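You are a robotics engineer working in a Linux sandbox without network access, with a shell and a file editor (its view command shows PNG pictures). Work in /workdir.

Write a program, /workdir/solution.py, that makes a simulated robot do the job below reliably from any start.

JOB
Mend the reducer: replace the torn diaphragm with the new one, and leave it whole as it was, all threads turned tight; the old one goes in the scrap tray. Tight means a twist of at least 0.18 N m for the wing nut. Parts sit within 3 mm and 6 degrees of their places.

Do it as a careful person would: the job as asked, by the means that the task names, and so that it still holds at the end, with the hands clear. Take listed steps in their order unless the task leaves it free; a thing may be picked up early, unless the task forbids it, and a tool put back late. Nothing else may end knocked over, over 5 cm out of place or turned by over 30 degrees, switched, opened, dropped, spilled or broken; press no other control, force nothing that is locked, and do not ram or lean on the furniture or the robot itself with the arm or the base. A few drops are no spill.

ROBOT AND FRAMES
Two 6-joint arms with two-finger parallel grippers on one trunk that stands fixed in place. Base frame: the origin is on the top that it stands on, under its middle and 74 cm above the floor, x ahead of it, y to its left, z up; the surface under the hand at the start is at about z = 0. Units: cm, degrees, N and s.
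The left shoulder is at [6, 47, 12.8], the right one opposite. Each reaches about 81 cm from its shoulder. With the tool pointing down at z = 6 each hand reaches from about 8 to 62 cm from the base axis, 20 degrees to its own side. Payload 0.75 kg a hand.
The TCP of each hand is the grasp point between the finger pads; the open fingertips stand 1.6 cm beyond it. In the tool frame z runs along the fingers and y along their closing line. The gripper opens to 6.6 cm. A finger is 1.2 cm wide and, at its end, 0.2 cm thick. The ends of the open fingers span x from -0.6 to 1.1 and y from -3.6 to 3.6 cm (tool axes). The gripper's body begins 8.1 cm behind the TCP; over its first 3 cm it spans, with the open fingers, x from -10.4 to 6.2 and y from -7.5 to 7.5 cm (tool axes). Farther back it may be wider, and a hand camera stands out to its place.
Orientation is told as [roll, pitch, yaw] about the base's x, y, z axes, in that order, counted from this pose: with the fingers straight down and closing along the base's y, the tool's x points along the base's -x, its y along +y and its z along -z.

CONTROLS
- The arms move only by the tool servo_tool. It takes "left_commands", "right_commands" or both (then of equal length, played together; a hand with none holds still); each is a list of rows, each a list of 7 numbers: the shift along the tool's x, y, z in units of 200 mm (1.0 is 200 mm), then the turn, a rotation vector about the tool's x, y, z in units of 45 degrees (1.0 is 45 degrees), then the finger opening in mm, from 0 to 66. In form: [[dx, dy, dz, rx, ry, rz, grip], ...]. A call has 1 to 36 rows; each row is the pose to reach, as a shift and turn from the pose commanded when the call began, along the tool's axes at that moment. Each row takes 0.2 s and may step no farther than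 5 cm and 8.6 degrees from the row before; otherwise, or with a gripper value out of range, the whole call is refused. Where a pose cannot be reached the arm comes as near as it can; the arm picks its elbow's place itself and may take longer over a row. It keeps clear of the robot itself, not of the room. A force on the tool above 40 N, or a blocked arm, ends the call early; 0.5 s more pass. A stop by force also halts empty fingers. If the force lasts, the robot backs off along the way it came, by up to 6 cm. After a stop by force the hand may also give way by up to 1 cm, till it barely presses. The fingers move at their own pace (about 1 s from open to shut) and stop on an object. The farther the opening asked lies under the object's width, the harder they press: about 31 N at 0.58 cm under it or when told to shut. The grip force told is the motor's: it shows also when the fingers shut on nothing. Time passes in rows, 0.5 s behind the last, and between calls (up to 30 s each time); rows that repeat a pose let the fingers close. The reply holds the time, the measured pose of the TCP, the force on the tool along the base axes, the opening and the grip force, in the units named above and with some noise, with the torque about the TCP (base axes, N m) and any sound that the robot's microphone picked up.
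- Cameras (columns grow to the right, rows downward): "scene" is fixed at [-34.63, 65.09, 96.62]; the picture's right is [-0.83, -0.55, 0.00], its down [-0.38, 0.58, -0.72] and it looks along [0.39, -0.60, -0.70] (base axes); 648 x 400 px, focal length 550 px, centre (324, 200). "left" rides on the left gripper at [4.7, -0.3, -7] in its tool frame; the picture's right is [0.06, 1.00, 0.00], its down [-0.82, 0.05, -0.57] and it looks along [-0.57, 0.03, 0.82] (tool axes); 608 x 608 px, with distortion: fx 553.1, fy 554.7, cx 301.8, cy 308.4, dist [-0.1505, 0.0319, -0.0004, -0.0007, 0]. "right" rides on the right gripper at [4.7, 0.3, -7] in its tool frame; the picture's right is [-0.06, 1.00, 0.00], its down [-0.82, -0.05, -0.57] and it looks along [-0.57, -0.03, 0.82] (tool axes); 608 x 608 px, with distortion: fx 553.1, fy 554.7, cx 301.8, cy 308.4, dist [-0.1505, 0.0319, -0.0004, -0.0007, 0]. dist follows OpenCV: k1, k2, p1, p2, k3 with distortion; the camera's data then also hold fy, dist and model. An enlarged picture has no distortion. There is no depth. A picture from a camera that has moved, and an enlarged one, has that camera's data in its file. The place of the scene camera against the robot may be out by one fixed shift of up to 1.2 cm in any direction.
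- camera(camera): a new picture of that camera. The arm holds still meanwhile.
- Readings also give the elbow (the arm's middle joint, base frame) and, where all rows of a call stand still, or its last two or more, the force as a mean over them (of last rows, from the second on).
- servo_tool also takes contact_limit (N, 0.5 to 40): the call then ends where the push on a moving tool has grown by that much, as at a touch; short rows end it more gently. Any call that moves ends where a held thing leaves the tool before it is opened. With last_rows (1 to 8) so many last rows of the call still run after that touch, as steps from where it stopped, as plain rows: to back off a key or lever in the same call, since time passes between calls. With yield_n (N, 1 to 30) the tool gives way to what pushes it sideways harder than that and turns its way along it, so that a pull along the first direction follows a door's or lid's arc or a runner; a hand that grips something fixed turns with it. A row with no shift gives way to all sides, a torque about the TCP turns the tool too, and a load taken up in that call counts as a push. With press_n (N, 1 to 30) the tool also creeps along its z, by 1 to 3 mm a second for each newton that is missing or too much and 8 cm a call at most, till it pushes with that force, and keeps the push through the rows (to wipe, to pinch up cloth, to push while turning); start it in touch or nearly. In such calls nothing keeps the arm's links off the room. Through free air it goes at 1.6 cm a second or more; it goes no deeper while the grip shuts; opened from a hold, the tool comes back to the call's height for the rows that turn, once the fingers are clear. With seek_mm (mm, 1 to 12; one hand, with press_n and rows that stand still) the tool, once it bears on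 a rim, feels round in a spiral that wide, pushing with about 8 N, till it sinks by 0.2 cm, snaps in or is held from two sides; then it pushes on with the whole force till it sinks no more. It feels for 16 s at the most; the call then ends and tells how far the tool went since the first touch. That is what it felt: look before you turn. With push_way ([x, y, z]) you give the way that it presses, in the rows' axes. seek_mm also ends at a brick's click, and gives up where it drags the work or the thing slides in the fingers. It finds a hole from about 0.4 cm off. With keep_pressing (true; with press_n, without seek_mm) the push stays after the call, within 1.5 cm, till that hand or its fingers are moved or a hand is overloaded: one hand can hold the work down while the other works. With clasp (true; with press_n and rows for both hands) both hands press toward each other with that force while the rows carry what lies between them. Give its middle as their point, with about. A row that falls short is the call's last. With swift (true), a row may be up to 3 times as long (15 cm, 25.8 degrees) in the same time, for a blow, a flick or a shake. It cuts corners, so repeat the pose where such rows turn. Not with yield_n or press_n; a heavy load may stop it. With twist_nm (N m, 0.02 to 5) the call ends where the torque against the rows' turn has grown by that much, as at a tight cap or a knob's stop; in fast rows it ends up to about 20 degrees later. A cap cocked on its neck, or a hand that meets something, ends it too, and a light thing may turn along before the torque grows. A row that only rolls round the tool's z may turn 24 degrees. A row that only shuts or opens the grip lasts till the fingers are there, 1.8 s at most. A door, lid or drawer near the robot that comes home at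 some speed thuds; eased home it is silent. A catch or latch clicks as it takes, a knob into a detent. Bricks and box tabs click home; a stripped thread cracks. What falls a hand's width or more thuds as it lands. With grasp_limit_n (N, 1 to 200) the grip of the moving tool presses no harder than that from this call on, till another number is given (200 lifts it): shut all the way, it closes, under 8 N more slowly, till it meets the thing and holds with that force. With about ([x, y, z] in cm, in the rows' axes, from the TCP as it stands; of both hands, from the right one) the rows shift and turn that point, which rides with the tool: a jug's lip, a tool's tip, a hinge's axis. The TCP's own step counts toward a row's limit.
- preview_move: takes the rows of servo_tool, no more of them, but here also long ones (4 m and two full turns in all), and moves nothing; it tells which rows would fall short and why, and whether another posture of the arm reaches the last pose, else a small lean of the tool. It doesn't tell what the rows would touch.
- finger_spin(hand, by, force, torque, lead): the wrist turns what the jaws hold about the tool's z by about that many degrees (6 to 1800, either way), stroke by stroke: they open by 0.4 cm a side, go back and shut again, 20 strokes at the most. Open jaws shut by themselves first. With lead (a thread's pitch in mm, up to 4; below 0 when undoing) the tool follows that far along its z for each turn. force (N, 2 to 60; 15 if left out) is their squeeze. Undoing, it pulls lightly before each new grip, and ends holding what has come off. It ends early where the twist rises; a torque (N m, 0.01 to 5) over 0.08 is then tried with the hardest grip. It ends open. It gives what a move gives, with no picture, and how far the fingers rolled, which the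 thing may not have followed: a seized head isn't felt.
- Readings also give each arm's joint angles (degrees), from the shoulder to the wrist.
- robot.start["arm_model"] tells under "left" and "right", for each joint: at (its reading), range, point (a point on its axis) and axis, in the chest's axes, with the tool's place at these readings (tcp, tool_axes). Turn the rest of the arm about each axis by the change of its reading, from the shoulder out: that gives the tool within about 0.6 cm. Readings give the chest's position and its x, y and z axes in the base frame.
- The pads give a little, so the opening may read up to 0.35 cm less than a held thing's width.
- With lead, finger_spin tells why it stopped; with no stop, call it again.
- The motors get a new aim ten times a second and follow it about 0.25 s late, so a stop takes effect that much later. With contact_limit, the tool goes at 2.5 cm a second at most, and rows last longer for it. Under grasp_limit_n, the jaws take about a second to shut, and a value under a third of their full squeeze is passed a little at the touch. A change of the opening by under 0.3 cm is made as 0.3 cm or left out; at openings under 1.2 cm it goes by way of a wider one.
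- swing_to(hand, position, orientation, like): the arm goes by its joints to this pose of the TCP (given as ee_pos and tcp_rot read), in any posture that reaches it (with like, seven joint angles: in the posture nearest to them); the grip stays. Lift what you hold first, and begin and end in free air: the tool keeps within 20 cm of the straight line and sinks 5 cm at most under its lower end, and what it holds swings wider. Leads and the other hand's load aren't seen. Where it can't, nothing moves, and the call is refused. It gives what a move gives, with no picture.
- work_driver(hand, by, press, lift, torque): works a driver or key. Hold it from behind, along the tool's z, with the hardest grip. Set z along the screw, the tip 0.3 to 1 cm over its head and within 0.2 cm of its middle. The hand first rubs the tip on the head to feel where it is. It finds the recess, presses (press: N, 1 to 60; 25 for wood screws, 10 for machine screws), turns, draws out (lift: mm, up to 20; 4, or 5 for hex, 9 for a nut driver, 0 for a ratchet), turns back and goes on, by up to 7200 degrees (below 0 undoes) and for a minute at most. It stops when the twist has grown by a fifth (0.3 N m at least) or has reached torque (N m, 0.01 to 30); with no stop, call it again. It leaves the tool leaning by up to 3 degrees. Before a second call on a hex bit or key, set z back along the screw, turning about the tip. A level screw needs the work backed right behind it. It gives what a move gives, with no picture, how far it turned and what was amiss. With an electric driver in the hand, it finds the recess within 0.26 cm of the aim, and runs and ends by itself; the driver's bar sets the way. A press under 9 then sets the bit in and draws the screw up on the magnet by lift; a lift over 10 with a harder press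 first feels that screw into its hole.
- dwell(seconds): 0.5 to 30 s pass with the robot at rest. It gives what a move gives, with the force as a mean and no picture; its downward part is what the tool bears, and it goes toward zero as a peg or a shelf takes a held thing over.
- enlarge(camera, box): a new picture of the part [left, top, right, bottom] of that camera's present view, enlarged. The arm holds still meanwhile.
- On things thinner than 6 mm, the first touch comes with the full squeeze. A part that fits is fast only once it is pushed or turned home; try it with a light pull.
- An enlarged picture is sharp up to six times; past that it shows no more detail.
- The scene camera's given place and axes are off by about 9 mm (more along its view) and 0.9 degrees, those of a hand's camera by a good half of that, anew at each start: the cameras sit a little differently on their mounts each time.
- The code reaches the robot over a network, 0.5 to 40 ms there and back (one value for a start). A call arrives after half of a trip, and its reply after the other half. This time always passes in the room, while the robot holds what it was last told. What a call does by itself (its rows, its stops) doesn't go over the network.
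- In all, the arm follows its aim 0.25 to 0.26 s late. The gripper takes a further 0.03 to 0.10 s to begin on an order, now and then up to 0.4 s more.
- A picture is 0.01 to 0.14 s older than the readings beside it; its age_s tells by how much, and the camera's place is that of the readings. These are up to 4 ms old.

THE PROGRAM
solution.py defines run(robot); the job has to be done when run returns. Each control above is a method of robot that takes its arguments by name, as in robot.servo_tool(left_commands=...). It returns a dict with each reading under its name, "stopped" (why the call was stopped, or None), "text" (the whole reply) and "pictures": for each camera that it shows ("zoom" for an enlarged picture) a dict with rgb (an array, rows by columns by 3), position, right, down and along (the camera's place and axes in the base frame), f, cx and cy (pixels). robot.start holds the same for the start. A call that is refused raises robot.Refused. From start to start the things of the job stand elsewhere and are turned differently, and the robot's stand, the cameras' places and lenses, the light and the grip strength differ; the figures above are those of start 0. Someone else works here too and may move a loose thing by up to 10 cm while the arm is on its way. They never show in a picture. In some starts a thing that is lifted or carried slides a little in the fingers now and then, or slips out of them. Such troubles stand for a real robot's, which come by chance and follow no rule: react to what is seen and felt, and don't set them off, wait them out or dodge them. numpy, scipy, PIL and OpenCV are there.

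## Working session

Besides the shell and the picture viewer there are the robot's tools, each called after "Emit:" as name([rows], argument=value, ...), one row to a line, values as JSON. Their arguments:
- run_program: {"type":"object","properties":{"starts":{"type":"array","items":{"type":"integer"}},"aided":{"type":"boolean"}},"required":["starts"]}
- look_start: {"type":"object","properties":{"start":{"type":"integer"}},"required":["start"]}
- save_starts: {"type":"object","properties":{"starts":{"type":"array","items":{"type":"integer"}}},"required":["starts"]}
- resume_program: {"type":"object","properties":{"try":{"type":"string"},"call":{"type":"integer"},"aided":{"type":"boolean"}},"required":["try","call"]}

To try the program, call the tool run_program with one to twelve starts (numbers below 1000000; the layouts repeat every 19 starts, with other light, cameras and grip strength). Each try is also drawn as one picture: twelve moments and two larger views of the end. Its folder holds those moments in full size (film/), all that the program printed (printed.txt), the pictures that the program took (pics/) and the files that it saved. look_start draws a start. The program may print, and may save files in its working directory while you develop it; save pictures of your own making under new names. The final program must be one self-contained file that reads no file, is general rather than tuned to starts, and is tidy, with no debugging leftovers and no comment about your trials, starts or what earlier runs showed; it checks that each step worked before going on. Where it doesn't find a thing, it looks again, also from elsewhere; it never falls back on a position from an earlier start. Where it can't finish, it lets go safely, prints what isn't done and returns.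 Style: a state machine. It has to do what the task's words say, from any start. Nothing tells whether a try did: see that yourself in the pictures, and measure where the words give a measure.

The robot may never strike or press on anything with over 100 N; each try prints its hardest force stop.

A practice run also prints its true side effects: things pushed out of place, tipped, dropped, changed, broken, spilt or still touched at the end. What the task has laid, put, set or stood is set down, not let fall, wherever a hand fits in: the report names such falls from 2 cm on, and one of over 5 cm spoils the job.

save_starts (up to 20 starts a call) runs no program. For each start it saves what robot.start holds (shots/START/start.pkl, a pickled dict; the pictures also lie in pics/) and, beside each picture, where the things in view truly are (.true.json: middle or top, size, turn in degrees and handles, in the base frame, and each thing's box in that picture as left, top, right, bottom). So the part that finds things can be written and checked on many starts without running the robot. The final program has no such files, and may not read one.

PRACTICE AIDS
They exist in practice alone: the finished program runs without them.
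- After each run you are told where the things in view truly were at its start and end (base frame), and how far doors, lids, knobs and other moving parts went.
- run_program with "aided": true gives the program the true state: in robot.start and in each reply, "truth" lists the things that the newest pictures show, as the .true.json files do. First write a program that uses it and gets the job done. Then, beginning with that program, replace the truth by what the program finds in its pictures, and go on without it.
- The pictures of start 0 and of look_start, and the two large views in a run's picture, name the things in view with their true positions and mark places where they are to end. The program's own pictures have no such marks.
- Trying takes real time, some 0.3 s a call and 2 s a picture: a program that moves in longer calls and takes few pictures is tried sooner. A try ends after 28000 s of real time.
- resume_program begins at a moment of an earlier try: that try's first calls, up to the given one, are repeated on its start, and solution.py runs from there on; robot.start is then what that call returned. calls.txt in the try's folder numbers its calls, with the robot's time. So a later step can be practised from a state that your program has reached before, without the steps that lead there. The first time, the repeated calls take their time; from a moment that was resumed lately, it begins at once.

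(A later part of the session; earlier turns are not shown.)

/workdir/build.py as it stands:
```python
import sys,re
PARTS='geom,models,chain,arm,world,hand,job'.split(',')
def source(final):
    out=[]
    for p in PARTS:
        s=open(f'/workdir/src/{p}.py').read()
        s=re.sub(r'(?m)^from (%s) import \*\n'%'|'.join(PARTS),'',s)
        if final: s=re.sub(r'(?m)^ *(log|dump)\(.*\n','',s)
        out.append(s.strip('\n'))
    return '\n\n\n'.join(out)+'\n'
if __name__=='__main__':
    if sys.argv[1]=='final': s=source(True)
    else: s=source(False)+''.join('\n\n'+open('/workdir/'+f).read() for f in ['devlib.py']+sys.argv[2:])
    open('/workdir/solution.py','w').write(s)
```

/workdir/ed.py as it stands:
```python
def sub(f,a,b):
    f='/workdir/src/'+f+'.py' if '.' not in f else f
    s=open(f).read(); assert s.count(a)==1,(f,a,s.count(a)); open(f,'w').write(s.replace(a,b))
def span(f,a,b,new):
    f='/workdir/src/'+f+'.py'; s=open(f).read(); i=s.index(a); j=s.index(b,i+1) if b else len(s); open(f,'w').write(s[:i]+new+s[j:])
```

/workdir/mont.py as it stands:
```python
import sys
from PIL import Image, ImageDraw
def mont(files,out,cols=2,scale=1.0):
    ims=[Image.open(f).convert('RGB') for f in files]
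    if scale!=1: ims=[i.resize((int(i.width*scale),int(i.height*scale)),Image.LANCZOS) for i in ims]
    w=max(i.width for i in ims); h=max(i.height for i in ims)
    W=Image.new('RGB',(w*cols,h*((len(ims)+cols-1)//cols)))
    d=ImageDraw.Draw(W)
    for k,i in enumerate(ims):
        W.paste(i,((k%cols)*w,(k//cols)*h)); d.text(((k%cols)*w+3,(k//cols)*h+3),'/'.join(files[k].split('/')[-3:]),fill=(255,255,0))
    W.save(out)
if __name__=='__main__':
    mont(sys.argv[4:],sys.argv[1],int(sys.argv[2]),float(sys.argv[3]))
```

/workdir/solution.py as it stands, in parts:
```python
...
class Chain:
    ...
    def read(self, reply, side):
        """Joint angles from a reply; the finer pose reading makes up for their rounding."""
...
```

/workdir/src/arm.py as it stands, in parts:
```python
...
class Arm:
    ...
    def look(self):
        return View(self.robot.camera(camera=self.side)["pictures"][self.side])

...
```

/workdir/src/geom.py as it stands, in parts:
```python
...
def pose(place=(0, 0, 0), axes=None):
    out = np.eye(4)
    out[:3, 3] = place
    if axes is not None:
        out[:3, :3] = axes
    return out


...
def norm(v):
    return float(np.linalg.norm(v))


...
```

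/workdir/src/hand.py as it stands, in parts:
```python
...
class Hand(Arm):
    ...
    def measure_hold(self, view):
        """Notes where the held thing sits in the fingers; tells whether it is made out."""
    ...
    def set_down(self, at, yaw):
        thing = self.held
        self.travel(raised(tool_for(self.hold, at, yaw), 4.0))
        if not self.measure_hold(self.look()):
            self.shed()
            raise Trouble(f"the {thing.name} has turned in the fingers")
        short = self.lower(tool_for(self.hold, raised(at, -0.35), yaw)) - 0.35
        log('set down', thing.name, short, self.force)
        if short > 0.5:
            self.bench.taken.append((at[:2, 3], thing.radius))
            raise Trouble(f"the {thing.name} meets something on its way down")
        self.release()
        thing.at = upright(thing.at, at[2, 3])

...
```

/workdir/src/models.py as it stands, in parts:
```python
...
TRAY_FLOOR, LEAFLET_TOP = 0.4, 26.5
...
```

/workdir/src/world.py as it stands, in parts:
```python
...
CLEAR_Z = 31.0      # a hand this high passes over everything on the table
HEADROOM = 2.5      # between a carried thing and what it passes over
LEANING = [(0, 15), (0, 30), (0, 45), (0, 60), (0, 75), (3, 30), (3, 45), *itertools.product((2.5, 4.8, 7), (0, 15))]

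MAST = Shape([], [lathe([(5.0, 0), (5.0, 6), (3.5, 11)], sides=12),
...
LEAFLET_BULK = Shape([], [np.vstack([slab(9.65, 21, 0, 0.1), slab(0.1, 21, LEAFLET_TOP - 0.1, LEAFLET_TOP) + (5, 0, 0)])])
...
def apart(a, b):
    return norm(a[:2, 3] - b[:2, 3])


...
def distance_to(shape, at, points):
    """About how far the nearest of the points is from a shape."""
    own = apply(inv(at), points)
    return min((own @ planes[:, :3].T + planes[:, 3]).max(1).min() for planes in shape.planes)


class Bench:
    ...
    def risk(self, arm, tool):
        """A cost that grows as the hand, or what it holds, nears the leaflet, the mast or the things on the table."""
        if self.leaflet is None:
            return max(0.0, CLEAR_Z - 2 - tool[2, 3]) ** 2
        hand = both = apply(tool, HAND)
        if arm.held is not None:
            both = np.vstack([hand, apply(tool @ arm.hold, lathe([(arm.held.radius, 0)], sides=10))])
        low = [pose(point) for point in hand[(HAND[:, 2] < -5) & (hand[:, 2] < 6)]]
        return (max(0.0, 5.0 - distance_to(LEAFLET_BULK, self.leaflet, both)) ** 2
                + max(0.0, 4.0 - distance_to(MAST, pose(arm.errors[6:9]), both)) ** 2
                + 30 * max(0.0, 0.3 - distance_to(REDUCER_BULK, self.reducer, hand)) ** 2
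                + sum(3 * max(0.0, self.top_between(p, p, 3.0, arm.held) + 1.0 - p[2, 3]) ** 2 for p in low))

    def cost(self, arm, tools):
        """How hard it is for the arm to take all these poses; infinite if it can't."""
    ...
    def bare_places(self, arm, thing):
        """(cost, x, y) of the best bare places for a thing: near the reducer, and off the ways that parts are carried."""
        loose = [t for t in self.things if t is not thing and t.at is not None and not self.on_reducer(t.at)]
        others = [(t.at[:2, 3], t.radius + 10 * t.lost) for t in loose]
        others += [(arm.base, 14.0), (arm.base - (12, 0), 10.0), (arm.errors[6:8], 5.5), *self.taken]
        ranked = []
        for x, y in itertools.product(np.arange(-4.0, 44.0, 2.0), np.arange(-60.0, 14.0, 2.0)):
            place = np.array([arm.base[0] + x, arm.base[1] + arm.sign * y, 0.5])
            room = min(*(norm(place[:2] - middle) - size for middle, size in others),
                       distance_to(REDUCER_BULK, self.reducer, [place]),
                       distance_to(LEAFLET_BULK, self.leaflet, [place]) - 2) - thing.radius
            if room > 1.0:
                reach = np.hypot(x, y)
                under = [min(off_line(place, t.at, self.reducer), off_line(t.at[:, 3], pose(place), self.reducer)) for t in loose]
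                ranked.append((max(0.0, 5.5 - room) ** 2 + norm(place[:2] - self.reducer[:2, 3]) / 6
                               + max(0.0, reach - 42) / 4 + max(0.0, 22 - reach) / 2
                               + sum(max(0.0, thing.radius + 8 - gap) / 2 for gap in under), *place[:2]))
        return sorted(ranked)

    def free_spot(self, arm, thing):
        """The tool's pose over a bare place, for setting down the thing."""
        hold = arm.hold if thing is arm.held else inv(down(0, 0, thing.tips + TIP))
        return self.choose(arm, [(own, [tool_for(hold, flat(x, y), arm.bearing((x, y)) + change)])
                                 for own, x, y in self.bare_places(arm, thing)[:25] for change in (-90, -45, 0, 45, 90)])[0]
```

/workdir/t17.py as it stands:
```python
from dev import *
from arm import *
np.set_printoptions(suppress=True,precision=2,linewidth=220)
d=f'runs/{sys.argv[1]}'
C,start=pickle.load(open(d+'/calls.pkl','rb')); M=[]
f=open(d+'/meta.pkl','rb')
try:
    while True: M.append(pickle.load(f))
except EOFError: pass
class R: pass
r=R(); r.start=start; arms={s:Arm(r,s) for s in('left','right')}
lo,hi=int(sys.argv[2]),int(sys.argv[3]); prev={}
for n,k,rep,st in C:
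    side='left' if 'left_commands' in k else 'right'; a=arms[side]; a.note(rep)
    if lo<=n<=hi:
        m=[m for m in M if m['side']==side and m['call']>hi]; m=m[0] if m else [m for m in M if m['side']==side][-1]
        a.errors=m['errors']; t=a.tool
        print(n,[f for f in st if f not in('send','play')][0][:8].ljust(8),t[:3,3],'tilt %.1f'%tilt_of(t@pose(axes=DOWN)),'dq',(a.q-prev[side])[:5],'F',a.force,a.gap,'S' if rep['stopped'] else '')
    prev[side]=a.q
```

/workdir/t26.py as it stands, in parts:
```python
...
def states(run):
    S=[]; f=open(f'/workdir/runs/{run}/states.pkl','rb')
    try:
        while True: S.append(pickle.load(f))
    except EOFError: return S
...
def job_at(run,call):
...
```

View /workdir/tmp/m.png

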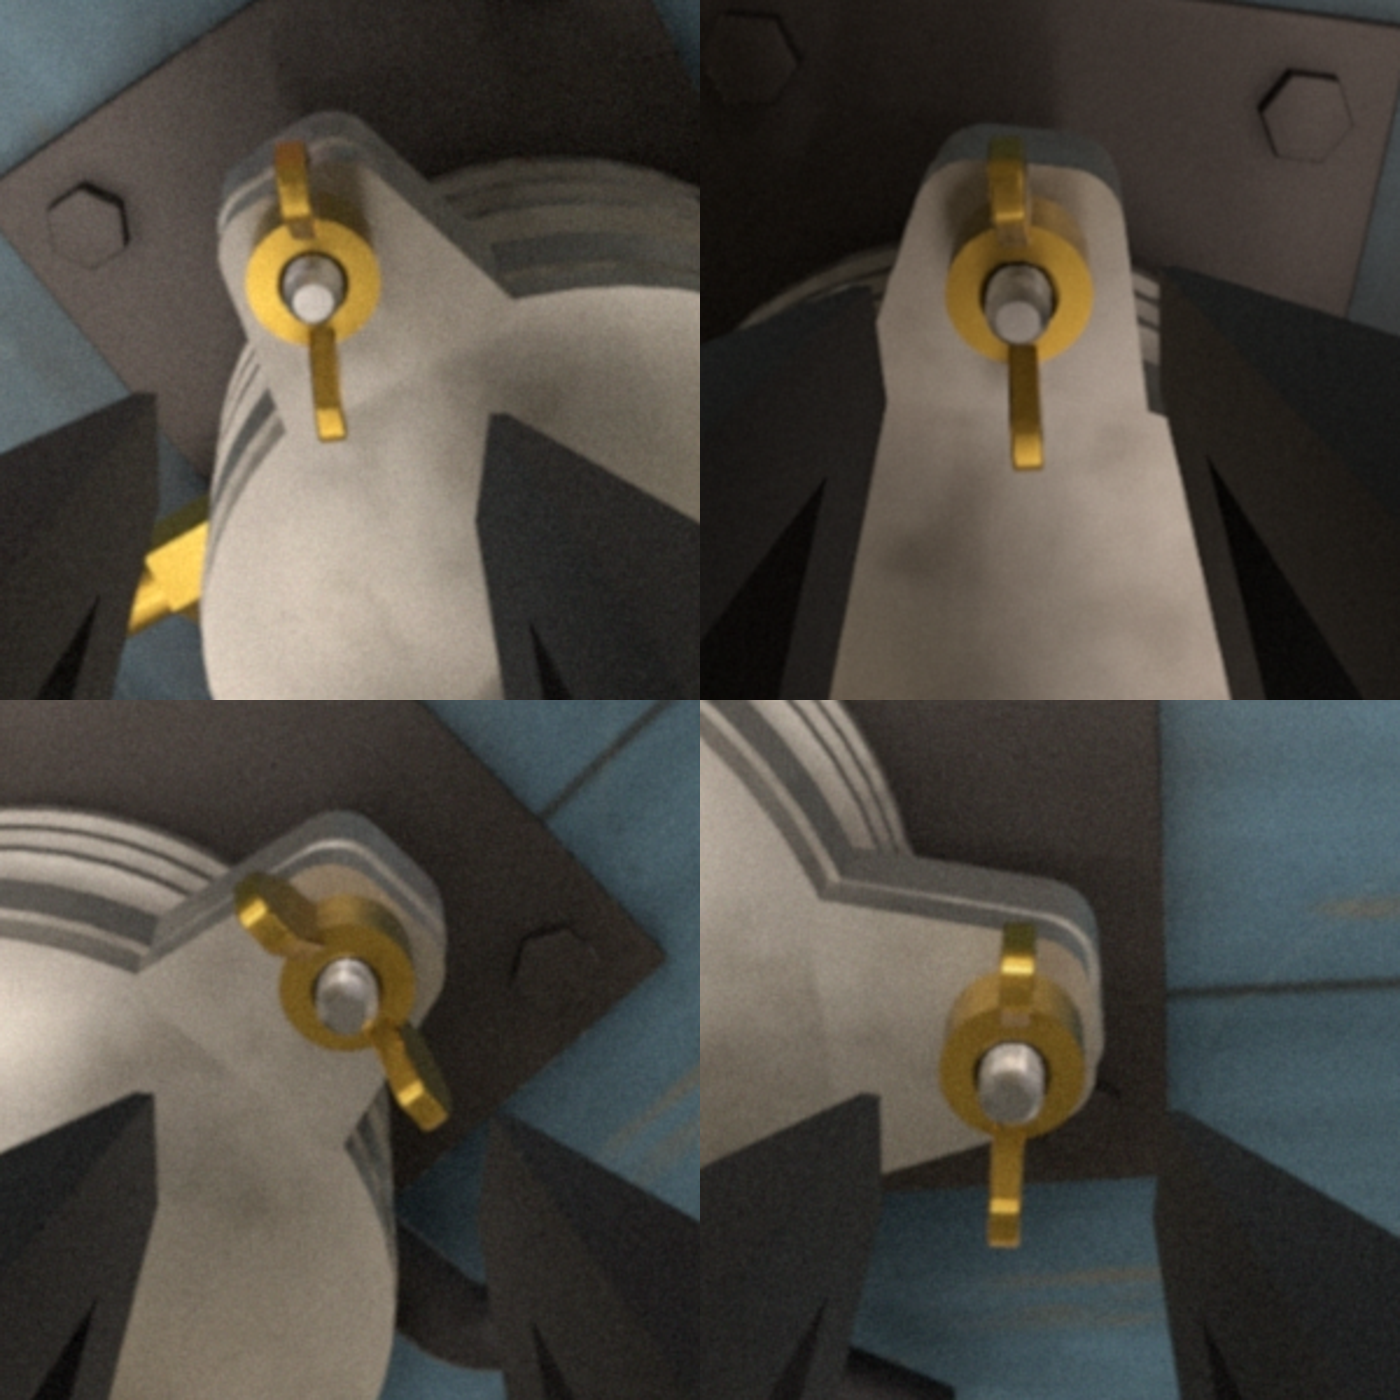

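```bash
cd /workdir && python3 build.py dev && python3 -c "import ast;ast.parse(open('solution.py').read())"
```

```text
(no output)
```

Emit:
run_program(starts=[246,252,253,254,255,256,257,258,259,260,261,262])

```text
start 246: the program ran to its end; ended at 1210 s after 694 calls; force stops 0; side effects: none; picture: runs/044_start246/film.png
truly, at the start (base frame, cm): new diaphragm middle [15.0, 24.3, 1.1], turned 11.0 degrees; reducer cover middle [19.5, 9.0, 7.1], turned -90.0 degrees; wing nut middle [19.5, 15.6, 6.5], turned -90.0 degrees; wing nut middle [19.5, 2.4, 6.5], turned -90.0 degrees; scrap top [19.5, -22.0, 0.4], turned -90.0 degrees; leaflet middle [44.5, 7.0, 13.3], turned -87.0 degrees; scrap tray middle [19.5, -22.0, 1.4], turned -90.0 degrees
truly, at the end (base frame, cm): reducer cover middle [19.6, 8.9, 7.1], turned -90.0 degrees; wing nut middle [19.5, 15.6, 6.5], turned -55.0 degrees; wing nut middle [19.5, 2.4, 6.5], turned -65.0 degrees; torn diaphragm middle [19.3, -21.7, 1.5], turned -120.0 degrees; scrap top [19.5, -22.0, 0.4], turned -90.0 degrees; scrap tray middle [19.5, -22.0, 1.4], turned -90.0 degrees
The reducer is mended.

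start 252: the program ran to its end; ended at 1191 s after 664 calls; force stops 0; side effects: none; picture: runs/044_start252/film.png
truly, at the start (base frame, cm): new diaphragm middle [23.4, 15.8, 1.1], turned -150.0 degrees; reducer cover middle [24.5, -6.0, 7.1], turned -90.0 degrees; wing nut middle [24.5, 0.6, 6.5], turned -90.0 degrees; wing nut middle [24.5, -12.6, 6.5], turned -90.0 degrees; scrap top [24.5, -37.0, 0.4], turned -90.0 degrees; leaflet middle [52.2, -2.9, 13.3], turned -76.0 degrees; scrap tray middle [24.5, -37.0, 1.4], turned -90.0 degrees
truly, at the end (base frame, cm): reducer cover middle [24.5, -6.0, 7.1], turned -90.0 degrees; wing nut middle [24.5, 0.6, 6.5], turned 176.0 degrees; wing nut middle [24.5, -12.6, 6.5], turned -110.0 degrees; torn diaphragm middle [24.5, -36.9, 1.5], turned -66.0 degrees; scrap top [24.5, -37.0, 0.4], turned -90.0 degrees; scrap tray middle [24.5, -37.0, 1.4], turned -90.0 degrees
The reducer is mended.

start 253: the program ran to its end; ended at 1156 s after 648 calls; force stops 0; side effects: none; picture: runs/044_start253/film.png
truly, at the start (base frame, cm): new diaphragm middle [15.1, 29.3, 1.1], turned -70.0 degrees; reducer cover middle [14.5, 9.0, 7.1], turned -90.0 degrees; wing nut middle [14.5, 15.6, 6.5], turned -90.0 degrees; wing nut middle [14.5, 2.4, 6.5], turned -90.0 degrees; scrap top [14.5, -22.0, 0.4], turned -90.0 degrees; leaflet middle [35.1, 20.7, 13.3], turned -90.0 degrees; scrap tray middle [14.5, -22.0, 1.4], turned -90.0 degrees
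truly, at the end (base frame, cm): reducer cover middle [14.5, 8.9, 7.1], turned -90.0 degrees; wing nut middle [14.5, 15.6, 6.5], turned -13.0 degrees; wing nut middle [14.5, 2.4, 6.5], turned -165.0 degrees; torn diaphragm middle [14.4, -21.7, 1.5], turned -115.0 degrees; scrap top [14.5, -22.0, 0.4], turned -90.0 degrees; leaflet middle [35.1, 20.7, 13.3], turned -90.0 degrees; scrap tray middle [14.5, -22.0, 1.4], turned -90.0 degrees
The reducer is mended.

start 254: the program ran to its end; ended at 1274 s after 690 calls; force stops 0; side effects: none; picture: runs/044_start254/film.png
truly, at the start (base frame, cm): new diaphragm middle [15.2, 23.0, 1.1], turned 162.0 degrees; reducer cover middle [14.5, 4.0, 7.1], turned -90.0 degrees; scrap top [14.5, -27.0, 0.4], turned -90.0 degrees; leaflet middle [46.3, 9.2, 13.3], turned -96.0 degrees; scrap tray middle [14.5, -27.0, 1.4], turned -90.0 degrees
truly, at the end (base frame, cm): reducer cover middle [14.5, 4.0, 7.1], turned -90.0 degrees; wing nut middle [14.5, 10.6, 6.5], turned 170.0 degrees; wing nut middle [14.5, -2.6, 6.5], turned -118.0 degrees; torn diaphragm middle [14.4, -27.0, 1.5], turned -74.0 degrees; scrap top [14.5, -27.0, 0.4], turned -90.0 degrees; lid middle [52.0, 63.0, 23.6], turned -100.0 degrees; white spirit bottle middle [52.0, 63.0, 12.2], turned -100.0 degrees; scrap tray middle [14.5, -27.0, 1.4], turned -90.0 degrees
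Trouble in the step 'put the cover back': the cover is no longer where it was
The reducer is mended.

start 255: the program ran to its end; ended at 1181 s after 659 calls; force stops 0; side effects: none; picture: runs/044_start255/film.png
truly, at the start (base frame, cm): new diaphragm middle [25.6, 22.1, 1.1], turned 0.0 degrees; reducer cover middle [19.5, -1.0, 7.1], turned -90.0 degrees; wing nut middle [19.5, 5.6, 6.5], turned -90.0 degrees; wing nut middle [19.5, -7.6, 6.5], turned -90.0 degrees; scrap top [19.5, -32.0, 0.4], turned -90.0 degrees; leaflet middle [45.0, -0.7, 13.3], turned -92.0 degrees; scrap tray middle [19.5, -32.0, 1.4], turned -90.0 degrees
truly, at the end (base frame, cm): reducer cover middle [19.4, -1.1, 7.1], turned -90.0 degrees; wing nut middle [19.5, 5.6, 6.5], turned -20.0 degrees; wing nut middle [19.5, -7.6, 6.5], turned -75.0 degrees; torn diaphragm middle [19.6, -32.0, 1.5], turned -57.0 degrees; scrap top [19.5, -32.0, 0.4], turned -90.0 degrees; lid middle [57.0, 58.0, 23.6], turned -100.0 degrees; scrap tray middle [19.5, -32.0, 1.4], turned -90.0 degrees; white spirit bottle middle [57.0, 58.0, 12.2], turned -100.0 degrees
The reducer is mended.

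start 256: the program ran to its end; ended at 1228 s after 698 calls; force stops 0; side effects: none; picture: runs/044_start256/film.png
truly, at the start (base frame, cm): new diaphragm middle [7.3, 22.7, 1.1], turned 133.0 degrees; reducer cover middle [19.5, 4.0, 7.1], turned -90.0 degrees; wing nut middle [19.5, 10.6, 6.5], turned -90.0 degrees; wing nut middle [19.5, -2.6, 6.5], turned -90.0 degrees; scrap top [19.5, -27.0, 0.4], turned -90.0 degrees; leaflet middle [38.3, -5.7, 13.3], turned -91.0 degrees; scrap tray middle [19.5, -27.0, 1.4], turned -90.0 degrees
truly, at the end (base frame, cm): reducer cover middle [19.4, 4.1, 7.1], turned -90.0 degrees; wing nut middle [19.5, 10.6, 6.5], turned 173.0 degrees; wing nut middle [19.5, -2.6, 6.5], turned -55.0 degrees; torn diaphragm middle [19.5, -27.0, 1.5], turned -139.0 degrees; scrap top [19.5, -27.0, 0.4], turned -90.0 degrees; scrap tray middle [19.5, -27.0, 1.4], turned -90.0 degrees; white spirit bottle middle [57.0, 63.0, 12.2], turned -100.0 degrees
Trouble in the step 'lift off the cover': the cover meets something on its way down
Trouble in the step 'get clear after a trouble': the cover has turned in the fingers
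The reducer is mended.

start 257: the program ran to its end; ended at 1149 s after 629 calls; force stops 0; side effects: none; picture: runs/044_start257/film.png
truly, at the start (base frame, cm): new diaphragm middle [6.6, 29.2, 1.1], turned -64.0 degrees; reducer cover middle [24.5, 4.0, 7.1], turned -90.0 degrees; wing nut middle [24.5, 10.6, 6.5], turned -90.0 degrees; wing nut middle [24.5, -2.6, 6.5], turned -90.0 degrees; scrap top [24.5, -27.0, 0.4], turned -90.0 degrees; leaflet middle [50.2, 12.3, 13.3], turned -85.0 degrees; scrap tray middle [24.5, -27.0, 1.4], turned -90.0 degrees
truly, at the end (base frame, cm): reducer cover middle [24.6, 4.1, 7.1], turned -90.0 degrees; wing nut middle [24.5, 10.6, 6.5], turned 122.0 degrees; wing nut middle [24.5, -2.6, 6.5], turned -107.0 degrees; torn diaphragm middle [24.6, -27.0, 1.5], turned -68.0 degrees; scrap top [24.5, -27.0, 0.4], turned -90.0 degrees; scrap tray middle [24.5, -27.0, 1.4], turned -90.0 degrees; white spirit bottle middle [62.0, 63.0, 12.2], turned -100.0 degrees
The reducer is mended.

start 258: the program ran to its end; ended at 1332 s after 768 calls; force stops 0; side effects: none; picture: runs/044_start258/film.png
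truly, at the start (base frame, cm): new diaphragm middle [24.8, 20.5, 1.1], turned 86.0 degrees; reducer cover middle [14.5, 4.0, 7.1], turned -90.0 degrees; wing nut middle [14.5, 10.6, 6.5], turned -90.0 degrees; wing nut middle [14.5, -2.6, 6.5], turned -90.0 degrees; scrap top [14.5, -27.0, 0.4], turned -90.0 degrees; leaflet middle [46.7, 5.8, 13.3], turned -84.0 degrees; scrap tray middle [14.5, -27.0, 1.4], turned -90.0 degrees
truly, at the end (base frame, cm): reducer cover middle [14.5, 3.9, 7.1], turned -90.0 degrees; wing nut middle [14.5, 10.6, 6.5], turned -24.0 degrees; wing nut middle [14.5, -2.6, 6.5], turned -148.0 degrees; torn diaphragm middle [14.5, -27.0, 1.5], turned -44.0 degrees; scrap top [14.5, -27.0, 0.4], turned -90.0 degrees; scrap tray middle [14.5, -27.0, 1.4], turned -90.0 degrees
The reducer is mended.

start 259: the program ran to its end; ended at 1145 s after 638 calls; force stops 0; side effects: none; picture: runs/044_start259/film.png
truly, at the start (base frame, cm): new diaphragm middle [13.7, 29.5, 1.1], turned 57.0 degrees; reducer cover middle [14.5, 14.0, 7.1], turned -90.0 degrees; wing nut middle [14.5, 20.6, 6.5], turned -90.0 degrees; wing nut middle [14.5, 7.4, 6.5], turned -90.0 degrees; scrap top [14.5, -17.0, 0.4], turned -90.0 degrees; white spirit bottle middle [52.0, 73.0, 12.2], turned -100.0 degrees; scrap tray middle [14.5, -17.0, 1.4], turned -90.0 degrees
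truly, at the end (base frame, cm): reducer cover middle [14.6, 14.1, 7.1], turned -90.0 degrees; wing nut middle [14.5, 20.6, 6.5], turned -64.0 degrees; wing nut middle [14.5, 7.4, 6.5], turned -66.0 degrees; torn diaphragm middle [14.5, -16.9, 1.5], turned -97.0 degrees; scrap top [14.5, -16.9, 0.4], turned -90.0 degrees; scrap tray middle [14.5, -16.9, 1.4], turned -90.0 degrees
The reducer is mended.

start 260: the program ran to its end; ended at 1156 s after 639 calls; force stops 0; side effects: none; picture: runs/044_start260/film.png
truly, at the start (base frame, cm): new diaphragm middle [27.4, 20.2, 1.1], turned -111.0 degrees; reducer cover middle [14.5, 14.0, 7.1], turned -90.0 degrees; wing nut middle [14.5, 20.6, 6.5], turned -90.0 degrees; wing nut middle [14.5, 7.4, 6.5], turned -90.0 degrees; scrap top [14.5, -17.0, 0.4], turned -90.0 degrees; scrap tray middle [14.5, -17.0, 1.4], turned -90.0 degrees; leaflet middle [46.0, 5.6, 13.3], turned -94.0 degrees
truly, at the end (base frame, cm): reducer cover middle [14.5, 14.0, 7.1], turned -90.0 degrees; wing nut middle [14.5, 20.6, 6.5], turned -7.0 degrees; wing nut middle [14.5, 7.4, 6.5], turned -65.0 degrees; torn diaphragm middle [14.5, -16.9, 1.5], turned -112.0 degrees; scrap top [14.5, -17.0, 0.4], turned -90.0 degrees; scrap tray middle [14.5, -17.0, 1.4], turned -90.0 degrees
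Trouble in the step 'put the cover back': the cover is no longer where it was
The reducer is mended.

start 261: the program ran to its end; ended at 1268 s after 697 calls; force stops 0; side effects: none; picture: runs/044_start261/film.png
truly, at the start (base frame, cm): new diaphragm middle [16.0, 19.6, 1.1], turned -42.0 degrees; reducer cover middle [14.5, 4.0, 7.1], turned -90.0 degrees; wing nut middle [14.5, 10.6, 6.5], turned -90.0 degrees; wing nut middle [14.5, -2.6, 6.5], turned -90.0 degrees; scrap top [14.5, -27.0, 0.4], turned -90.0 degrees; leaflet middle [36.6, 13.5, 13.3], turned -87.0 degrees; scrap tray middle [14.5, -27.0, 1.4], turned -90.0 degrees
truly, at the end (base frame, cm): reducer cover middle [14.5, 3.9, 7.1], turned -90.0 degrees; wing nut middle [14.5, 10.6, 6.5], turned -5.0 degrees; wing nut middle [14.5, -2.6, 6.5], turned -82.0 degrees; torn diaphragm middle [14.5, -27.0, 1.5], turned -59.0 degrees; scrap top [14.5, -27.0, 0.4], turned -90.0 degrees; scrap tray middle [14.5, -27.0, 1.4], turned -90.0 degrees; leaflet middle [36.6, 13.5, 13.3], turned -87.0 degrees
Trouble in the step 'put the cover back': the cover is no longer where it was
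The reducer is mended.

start 262: the program ran to its end; ended at 1152 s after 660 calls; force stops 0; side effects: none; picture: runs/044_start262/film.png
truly, at the start (base frame, cm): new diaphragm middle [13.1, 19.7, 1.1], turned -45.0 degrees; reducer cover middle [29.5, 9.0, 7.1], turned -90.0 degrees; wing nut middle [29.5, 15.6, 6.5], turned -90.0 degrees; wing nut middle [29.5, 2.4, 6.5], turned -90.0 degrees; scrap top [29.5, -22.0, 0.4], turned -90.0 degrees; leaflet middle [54.6, 16.1, 13.3], turned -88.0 degrees; scrap tray middle [29.5, -22.0, 1.4], turned -90.0 degrees
truly, at the end (base frame, cm): reducer cover middle [29.4, 9.1, 7.1], turned -90.0 degrees; wing nut middle [29.5, 15.6, 6.5], turned 131.0 degrees; wing nut middle [29.5, 2.4, 6.5], turned 126.0 degrees; torn diaphragm middle [29.6, -22.0, 1.5], turned -110.0 degrees; scrap top [29.5, -22.0, 0.4], turned -90.0 degrees; scrap tray middle [29.5, -22.0, 1.4], turned -90.0 degrees
The reducer is mended.
```

```bash
cd /workdir && mkdir -p old/src7 && cp src/*.py old/src7/ && sed -n '/LIFT_COVER/,/SCRAP_TORN/p' runs/044_start256/log.txt | cut -c1-170; for r in 254 260 261; do echo == $r; grep -E "spot cover|TROUBLE|set down cover" runs/044_start$r/log.txt | cut -c1-140; done; echo == 258; grep -E "=====|entry|pull|STOPPED|SOUND" runs/044_start258/log.txt | cut -c1-140
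```

```text
[28 c248] ===== LIFT_COVER
[28 c253] spot cover 0.74/451/c0.9 [19.93  3.39  5.   -0.05 -0.02  0.61]
[29 c255] spot cover 0.58/572/c0.7 [19.93  3.37  5.01 -0.01 -0.05  0.56]
[30 c266] hold cover 0.65/499/c0.9 [ 0.06 -0.03 -4.39 -0.33 -0.49  0.02] 3.15
[31 c271] hold cover 0.65/499/c0.7 [ 0.07 -0.03 -4.39 -0.33 -0.44 -0.  ] 3.15
[32 c274] set down cover 0.91 [ 4.  -0.2 13.2]
[32 c274] TROUBLE the cover meets something on its way down
[32 c274] ===== RECOVER
[32 c277] hold cover 0.22/499/c0.7 [-0.03 -0.2  -4.98 -1.96 -2.09  5.86] 3.09
[33 c277] hold cover 0.21/499/c0.6 [  0.47  -0.09  -4.55  -0.97 -10.28   3.43] 3.09
[34 c287] TROUBLE the cover has turned in the fingers
[34 c287] ===== RECOVER
[34 c290] ===== SEARCH
[34 c292] spot cover 0.75/477/c0.9 [  48.6    50.11    0.      0.13   -0.02 -176.74]
[35 c292] ===== LIFT_COVER
[35 c292] ===== SCRAP_TORN
== 254
[29 c274] spot cover 0.70/434/c0.8 [17.46  6.23  5.    0.03 -0.06  2.43]
[30 c276] spot cover 0.65/557/c0.7 [17.51  6.24  5.02  0.03 -0.06  2.35]
[33 c296] set down cover 0.05 [3.3 0.5 9.2]
[48 c372] spot cover 0.77/435/c0.9 [ 42.99 -22.95   0.04   0.14  -0.1   34.27]
[49 c374] spot cover 0.04/531/c0.4 [ 42.98 -22.01   0.04   0.    -0.01  34.1 ]
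[50 c374] TROUBLE the cover is no longer where it was
[52 c386] spot cover 0.74/354/c1.0 [  47.9   -19.16    0.05    0.15    0.14 -149.52]
[53 c389] spot cover 0.75/554/c0.5 [ 47.88 -19.16   0.06   0.09  -0.05  30.4 ]
[59 c419] spot cover 0.63/444/c0.7 [17.48  6.25  4.99 -0.01 -0.05  2.14]
== 260
[28 c244] spot cover 0.64/428/c0.7 [12.95 16.08  4.99  0.02 -0.09  0.48]
[29 c246] spot cover 0.60/529/c0.6 [13.03 16.02  5.01 -0.05 -0.27  0.59]
[32 c264] set down cover 0.23 [-0.2  1.  10.7]
[47 c336] spot cover 0.49/423/c0.8 [31.86 44.59  0.03  0.04  0.02 -8.46]
[48 c338] spot cover 0.05/520/c1.0 [32.74 43.92  0.03  0.    0.   -9.34]
[49 c338] TROUBLE the cover is no longer where it was
[51 c345] spot cover 0.10/386/c0.6 [ 26.1   42.76   0.03   0.01   0.01 151.66]
[52 c347] spot cover 0.73/296/c0.9 [23.77 43.51  0.06 -0.16 -0.18 -6.71]
[53 c349] spot cover 0.67/443/c0.9 [23.71 43.67  0.06 -0.26 -0.25 -6.69]
[54 c351] spot cover 0.66/540/c0.8 [23.68 43.7   0.12 -0.4  -0.33 -6.55]
[60 c382] spot cover 0.62/438/c0.5 [12.99 16.05  4.95 -0.03 -0.18  0.59]
== 261
[28 c272] spot cover 0.63/429/c0.8 [15.15  3.3   5.02  0.04 -0.04  0.97]
[29 c274] spot cover 0.59/509/c0.7 [15.12  3.26  5.   -0.09  0.05  0.93]
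[32 c295] set down cover -0.28 [-0.9 -0.8  8.3]
[47 c372] spot cover 0.53/424/c0.9 [ 38.62 -23.78  -0.06  -0.19  -0.04  36.68]
[48 c374] spot cover 0.05/503/c0.6 [ 38.48 -23.08  -0.06   0.    -0.02  36.83]
[49 c374] TROUBLE the cover is no longer where it was
[51 c386] spot cover 0.12/297/c0.4 [ 43.72 -18.55  -0.06   0.     0.01 172.64]
[52 c388] spot cover 0.60/262/c1.0 [  46.66  -23.13   -0.09   -0.02   -0.07 -143.61]
[53 c390] spot cover 0.63/421/c0.9 [  46.75  -23.1    -0.18   -0.08   -0.15 -143.44]
[54 c392] spot cover 0.65/504/c0.7 [ 46.8  -22.95  -0.28  -0.23   0.22  36.64]
[60 c421] spot cover 0.58/444/c0.7 [15.14  3.18  5.03 -0.03  0.04  0.85]
== 258
[0 c0] ===== CLEAR_VIEW
[0 c2] ===== SURVEY
[16 c46] ===== SEARCH
[21 c54] ===== UNDO_NUTS
[23 c138] pull 0.47 [-0.34 -0.41 -5.16] 1.30
[27 c234] pull 0.54 [ 0.37  1.27 -4.59] 1.30
[29 c247] ===== LIFT_COVER
[33 c274] ===== SCRAP_TORN
[40 c307] ===== SEAT_NEW
[45 c335] entry 0.02 [-0.06  0.1   0.17 -0.03  0.25 38.38] [0.3 0.3 3.2]
[48 c342] ===== REFIT_COVER
[53 c370] entry -0.47 [-0.03 -0.15  1.28 -0.79  0.12  0.14] [-0.2 -1.9  0.7]
[56 c377] ===== START_NUTS
[61 c408] entry 0.37 [  0.03  -0.11   0.89  -0.11  -0.21 -75.14] [ 0.3 -1.6  8.8]
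[63 c420] entry 0.35 [  0.02  -0.08   0.87   0.    -0.54 -74.97] [-0.7 -1.5  9.4]
[65 c431] entry 0.32 [ -0.08   0.01   0.84  -0.59   0.05 -75.05] [ 0.3 -4.3  9.3]
[67 c441] entry 0.37 [  0.08  -0.12   0.89  -0.03  -0.91 -75.04] [-0.1  0.1  9.4]
[69 c456] entry 0.29 [ -0.01  -0.06   0.81  -0.81  -0.5  -75.16] [-0.4 -0.5 10.9]
[71 c469] entry 0.00 [ -0.02   0.05   0.52  -0.33  -0.6  -74.92] [-0.2 -1.   4.2]
[72 c474] ===== RUN_NUTS
[74 c539] STOPPED stopped in row 11 (left hand): the torque grew by the amount asked; the commanded pose is now the measured one
[76 c543] ===== START_NUTS
[81 c574] entry 0.30 [-0.01  0.08  0.82  0.09 -0.   34.94] [ 1.4  4.6 10.9]
[83 c585] entry 0.33 [ 0.    0.07  0.85  0.25  0.5  34.57] [-0.2  1.9 12.2]
[85 c597] entry 0.29 [ 0.    0.03  0.81 -0.35 -0.83 34.89] [-0.6  3.6 10.1]
[87 c611] entry 0.37 [ 0.01  0.21  0.89  0.37 -0.28 34.63] [ 0.6  3.9 10.5]
[89 c624] entry 0.07 [-0.05 -0.04  0.59  0.52  0.43 34.91] [0.1 1.9 3.7]
[90 c629] ===== RUN_NUTS
[92 c695] STOPPED stopped in row 19 (right hand): the torque grew by the amount asked; the commanded pose is now the measured one
[94 c699] ===== START_NUTS
[94 c699] ===== TIGHTEN_NUTS
[98 c766] ===== FINISH
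```

```bash
cd /workdir && python3 mont.py tmp/m.png 3 0.8 runs/044_start256/d030_hold.jpg runs/044_start256/d031_hold.jpg runs/044_start256/d032_hold.jpg runs/044_start256/d034_spot.jpg runs/044_start256/d000_scan.jpg $(ls runs/044_start256/d*_scan.jpg | tail -1); python3 t17.py 044_start256 267 290
```

```text
267 move     [19.91  3.49 14.02] tilt 0.2 dq [ 0.05 -0.69 -2.04  0.02  2.78] F [ 0.   0.3 -6.8] 3.15 
268 move     [23.42 24.89 14.44] tilt 0.1 dq [-21.01 -32.58  39.72  -0.22  -7.29] F [ 5.2 -6.7  0. ] 3.15 
269 move     [44.28 30.07 13.64] tilt 0.8 dq [-28.32  26.38 -29.85  -0.11   4.37] F [-9.7  3.1 -4. ] 3.15 
270 move     [44.48 30.18  8.48] tilt 0.7 dq [-0.15  3.25  5.66 -0.23 -9.08] F [ 1.9 -1.6  1.6] 3.15 
272 move     [44.42 30.25  5.32] tilt 1.3 dq [-0.07  2.76  2.47  0.02 -4.66] F [ 2.8 -0.7  3.7] 3.19 
273 settle   [44.36 30.13  5.42] tilt 0.6 dq [ 0.2  -0.51  0.55 -0.03 -0.71] F [ 9.6 -3.1 -2.8] 3.11 
274 trim     [44.34 30.08  5.3 ] tilt 0.4 dq [ 0.13 -0.12  0.46 -0.11 -0.75] F [ 4.  -0.2 13.2] 3.11 
275 move     [44.31 30.08  6.52] tilt 0.8 dq [ 0.01 -0.82 -1.34  0.01  2.65] F [ 0.4  0.7 -6.3] 3.11 
276 move     [48.41 50.08  8.47] tilt 0.1 dq [-28.52  -0.19  -3.82   0.41   3.29] F [-9.9 -2.3 -2.6] 3.09 
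278 trim     [48.33 50.02  8.09] tilt 0.2 dq [-0.04  0.25  0.41  0.22 -0.47] F [ 2.3 -0.1  2.1] 3.09 
279 trim     [48.39 50.04  7.51] tilt 0.2 dq [-0.01  0.47  0.47  0.02 -1.05] F [2.4 0.4 2.3] 3.09 
280 trim     [48.43 50.06  7.11] tilt 0.2 dq [-0.03  0.33  0.34  0.01 -0.76] F [ 3.2 -0.6  3. ] 3.09 
281 trim     [48.48 50.09  6.61] tilt 0.2 dq [-0.02  0.44  0.37 -0.01 -0.87] F [ 3.3 -1.   2.1] 3.09 
282 trim     [48.3  50.18  6.  ] tilt 0.2 dq [-0.02  0.4   0.67 -0.32 -0.75] F [1.6 0.6 1.6] 3.09 
283 trim     [48.39 50.13  5.63] tilt 0.1 dq [ 0.04  0.33  0.28  0.09 -0.84] F [1.6 0.7 2.8] 3.09 
284 trim     [48.51 50.1   5.59] tilt 0.4 dq [-0.02  0.03  0.02  0.2  -0.38] F [-0.3  0.7 13. ] 3.09 
285 relax    [48.58 50.1   5.59] tilt 0.7 dq [ 0.02 -0.02  0.04 -0.01 -0.29] F [0.99 0.63 6.64] 3.09 
286 set_grip [48.61 50.11  5.58] tilt 0.8 dq [ 0.02 -0.04  0.09 -0.09 -0.2 ] F [3.8  0.48 1.44] 5.59 
287 move     [48.41 50.06  8.88] tilt 0.5 dq [ 0.04 -2.77 -2.65 -0.    5.68] F [-1.6  0.  -4.8] 5.59 
288 relax    [48.42 50.03  8.99] tilt 0.5 dq [-0.04 -0.01 -0.21  0.2   0.31] F [-3.76  0.14 -2.5 ] 5.59 
289 set_grip [48.41 50.04  9.01] tilt 0.4 dq [ 0.02 -0.   -0.05 -0.09  0.1 ] F [-4.29 -0.02 -2.54] 6.57 
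290 move     [48.34 50.04 12.24] tilt 0.6 dq [ 0.   -2.19 -3.27 -0.01  5.32] F [-1.6  0.  -5.5] 6.57 
```

View /workdir/tmp/m.png

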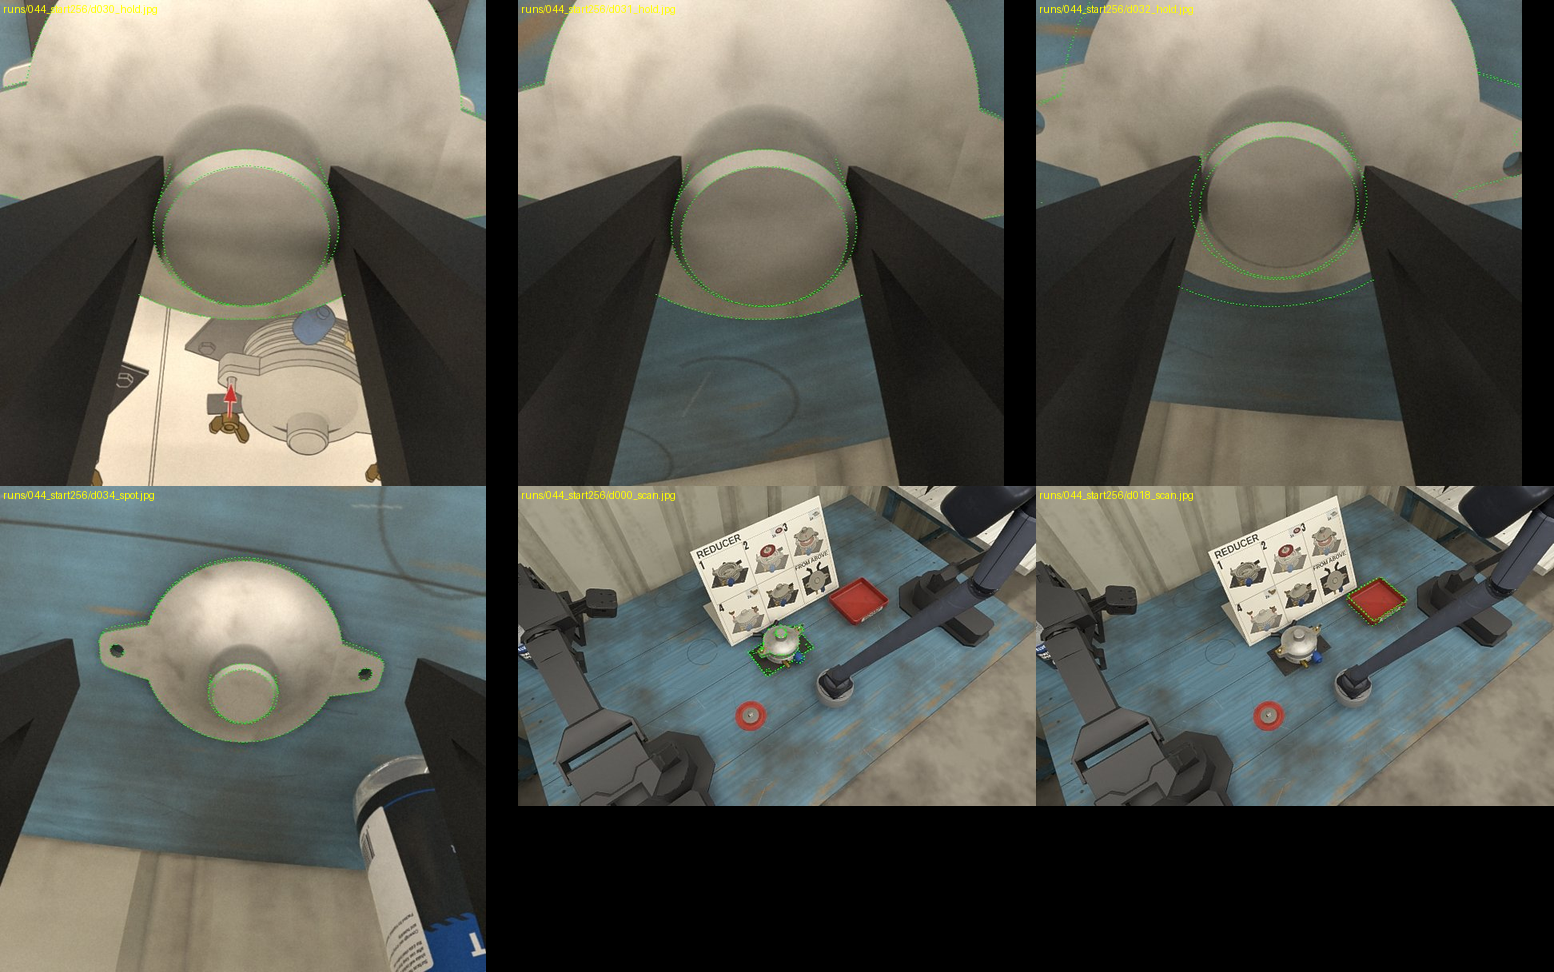

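```bash
cd /workdir && python3 - <<'E'
from ed import *
sub('hand','''        if short > 0.5:
            self.bench.taken''','''        if short > 0.5 and self.measure_hold(self.look()) and (self.tool @ self.hold)[2, 3] > at[2, 3] + 0.5:
            self.bench.taken''')
sub('world','''HEADROOM = 2.5      # between a carried thing and what it passes over
''','''HEADROOM = 2.5      # between a carried thing and what it passes over
WORK_AREA = 45.0    # parts are set aside no farther than this from the reducer: what stands beyond isn't looked at
''')
sub('world','''            if room > 1.0:
                reach = np.hypot(x, y)
''','''            reach, carry = np.hypot(x, y), apart(pose(place), self.reducer)
            if room > 1.0 and carry < WORK_AREA:
''')
sub('world','''max(0.0, 5.5 - room) ** 2 + norm(place[:2] - self.reducer[:2, 3]) / 6
                               + max(0.0, reach - 42) / 4 + max(0.0, 22 - reach) / 2
''','''max(0.0, 5.5 - room) ** 2 + carry / 6 + max(0.0, reach - 42) / 4 + max(0.0, 22 - reach) / 2
''')
sub('world','''        return (max(0.0, 5.0 - distance_to(LEAFLET_BULK''','''        far = np.linalg.norm(both[both[:, 2] < LEAFLET_TOP, :2] - self.reducer[:2, 3], axis=1).max(initial=0.0)
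        return (max(0.0, far - WORK_AREA - 13) ** 2
                + max(0.0, 5.0 - distance_to(LEAFLET_BULK''')
sub('world','''nears the leaflet, the mast or the things on the table."""''','''nears the leaflet, the mast or the things, or strays far."""''')
E
cat > t29.py <<'E'
from t26 import *
for run in sorted(glob.glob('runs/042*')+glob.glob('runs/044*')):
    run=os.path.basename(run); S=[s for s in states(run) if s['state']=='LIFT_COVER']
    if not S: continue
    job=job_at(run,S[0]['call']); b=job.bench; out=[]
    for h in job.hands:
        b.taken=[]; o=[]
        for k in range(3):
            try:
                t=b.free_spot(h,b.cover); o.append('(%.0f %.0f c%.1f)'%(*t[:2,3],b.cost(h,[t]))); b.taken.append((t[:2,3],7.6))
            except Trouble: o.append('none'); break
        out.append(h.side[0]+' '+' '.join(o))
    print(run[-3:],b.reducer[:2,3],*out,flush=True)
E
python3 t29.py
```

```text
240 [13.7 16.2] l (44 43 c0.0) (30 57 c0.0) none r none
241 [13.4 14.6] l (32 43 c0.0) none r (31 -25 c0.0) none
242 [13.9  2.4] l (28 43 c0.4) none r (36 -24 c0.0) none
243 [28.7 11.9] l (42 54 c0.0) (30 40 c0.0) (12 -6 c0.3) r (6 -14 c0.0) (46 -28 c0.0) none
244 [14.4  6.2] l (31 39 c0.0) (47 35 c0.1) none r (36 -33 c0.0) none
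245 [14.8  5. ] l (30 47 c0.1) none r (41 -20 c0.0) (31 -36 c0.0) none
247 [12.5  7.6] l (44 39 c0.0) (26 39 c0.0) none r (30 -33 c0.0) none
248 [11.9  1.4] l (35 38 c0.0) (7 20 c0.0) none r (34 -37 c0.0) none
249 [17.3  7.6] l (44 44 c0.0) (28 36 c0.0) none r (39 -30 c0.0) (-1 -16 c0.0) none
250 [20.8  4. ] l (33 29 c0.0) (49 37 c0.0) (33 47 c0.0) r (37 -37 c0.5) (3 -21 c0.0) none
251 [29.5 10.7] l (47 42 c0.0) (31 54 c0.0) (13 -8 c0.4) r (7 -18 c0.0) (49 -28 c0.1) (15 -2 c0.0)
246 [17.7  7.8] l (45 42 c0.0) (29 50 c0.0) none r (40 -30 c0.0) (0 -16 c0.0) none
252 [26.7 -6.6] l (47 33 c0.0) (5 19 c0.0) (29 31 c0.0) r (50 -41 c0.0) (4 -21 c0.0) none
253 [14.1  9. ] l none r (38 -20 c0.0) none
254 [17.5  6.2] l (29 37 c0.0) none r (43 -23 c0.0) none
255 [18.8 -0.2] l (41 38 c0.0) (-1 22 c0.0) (25 42 c0.0) r (42 -36 c0.0) none
256 [19.9  3.4] l (44 30 c0.0) (32 46 c0.0) (26 30 c0.0) r none
257 [24.4  2.8] l (36 46 c0.0) (6 14 c0.0) (26 32 c0.0) r (46 -35 c0.0) (2 -21 c0.0) none
258 [13.4  4.4] l (-0 23 c0.0) (40 41 c0.0) none r (36 -33 c0.0) none
259 [16.3 14.7] l (34 40 c0.0) (28 58 c0.0) none r none
260 [13. 16.] l (32 45 c0.0) none r (32 -24 c1.5) none
261 [15.1  3.3] l (28 46 c0.0) none r (39 -24 c0.0) none
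262 [28.3  9.8] l (40 53 c0.0) (12 -9 c0.4) (28 39 c0.0) r (7 -19 c0.0) (49 -29 c0.0) none
```

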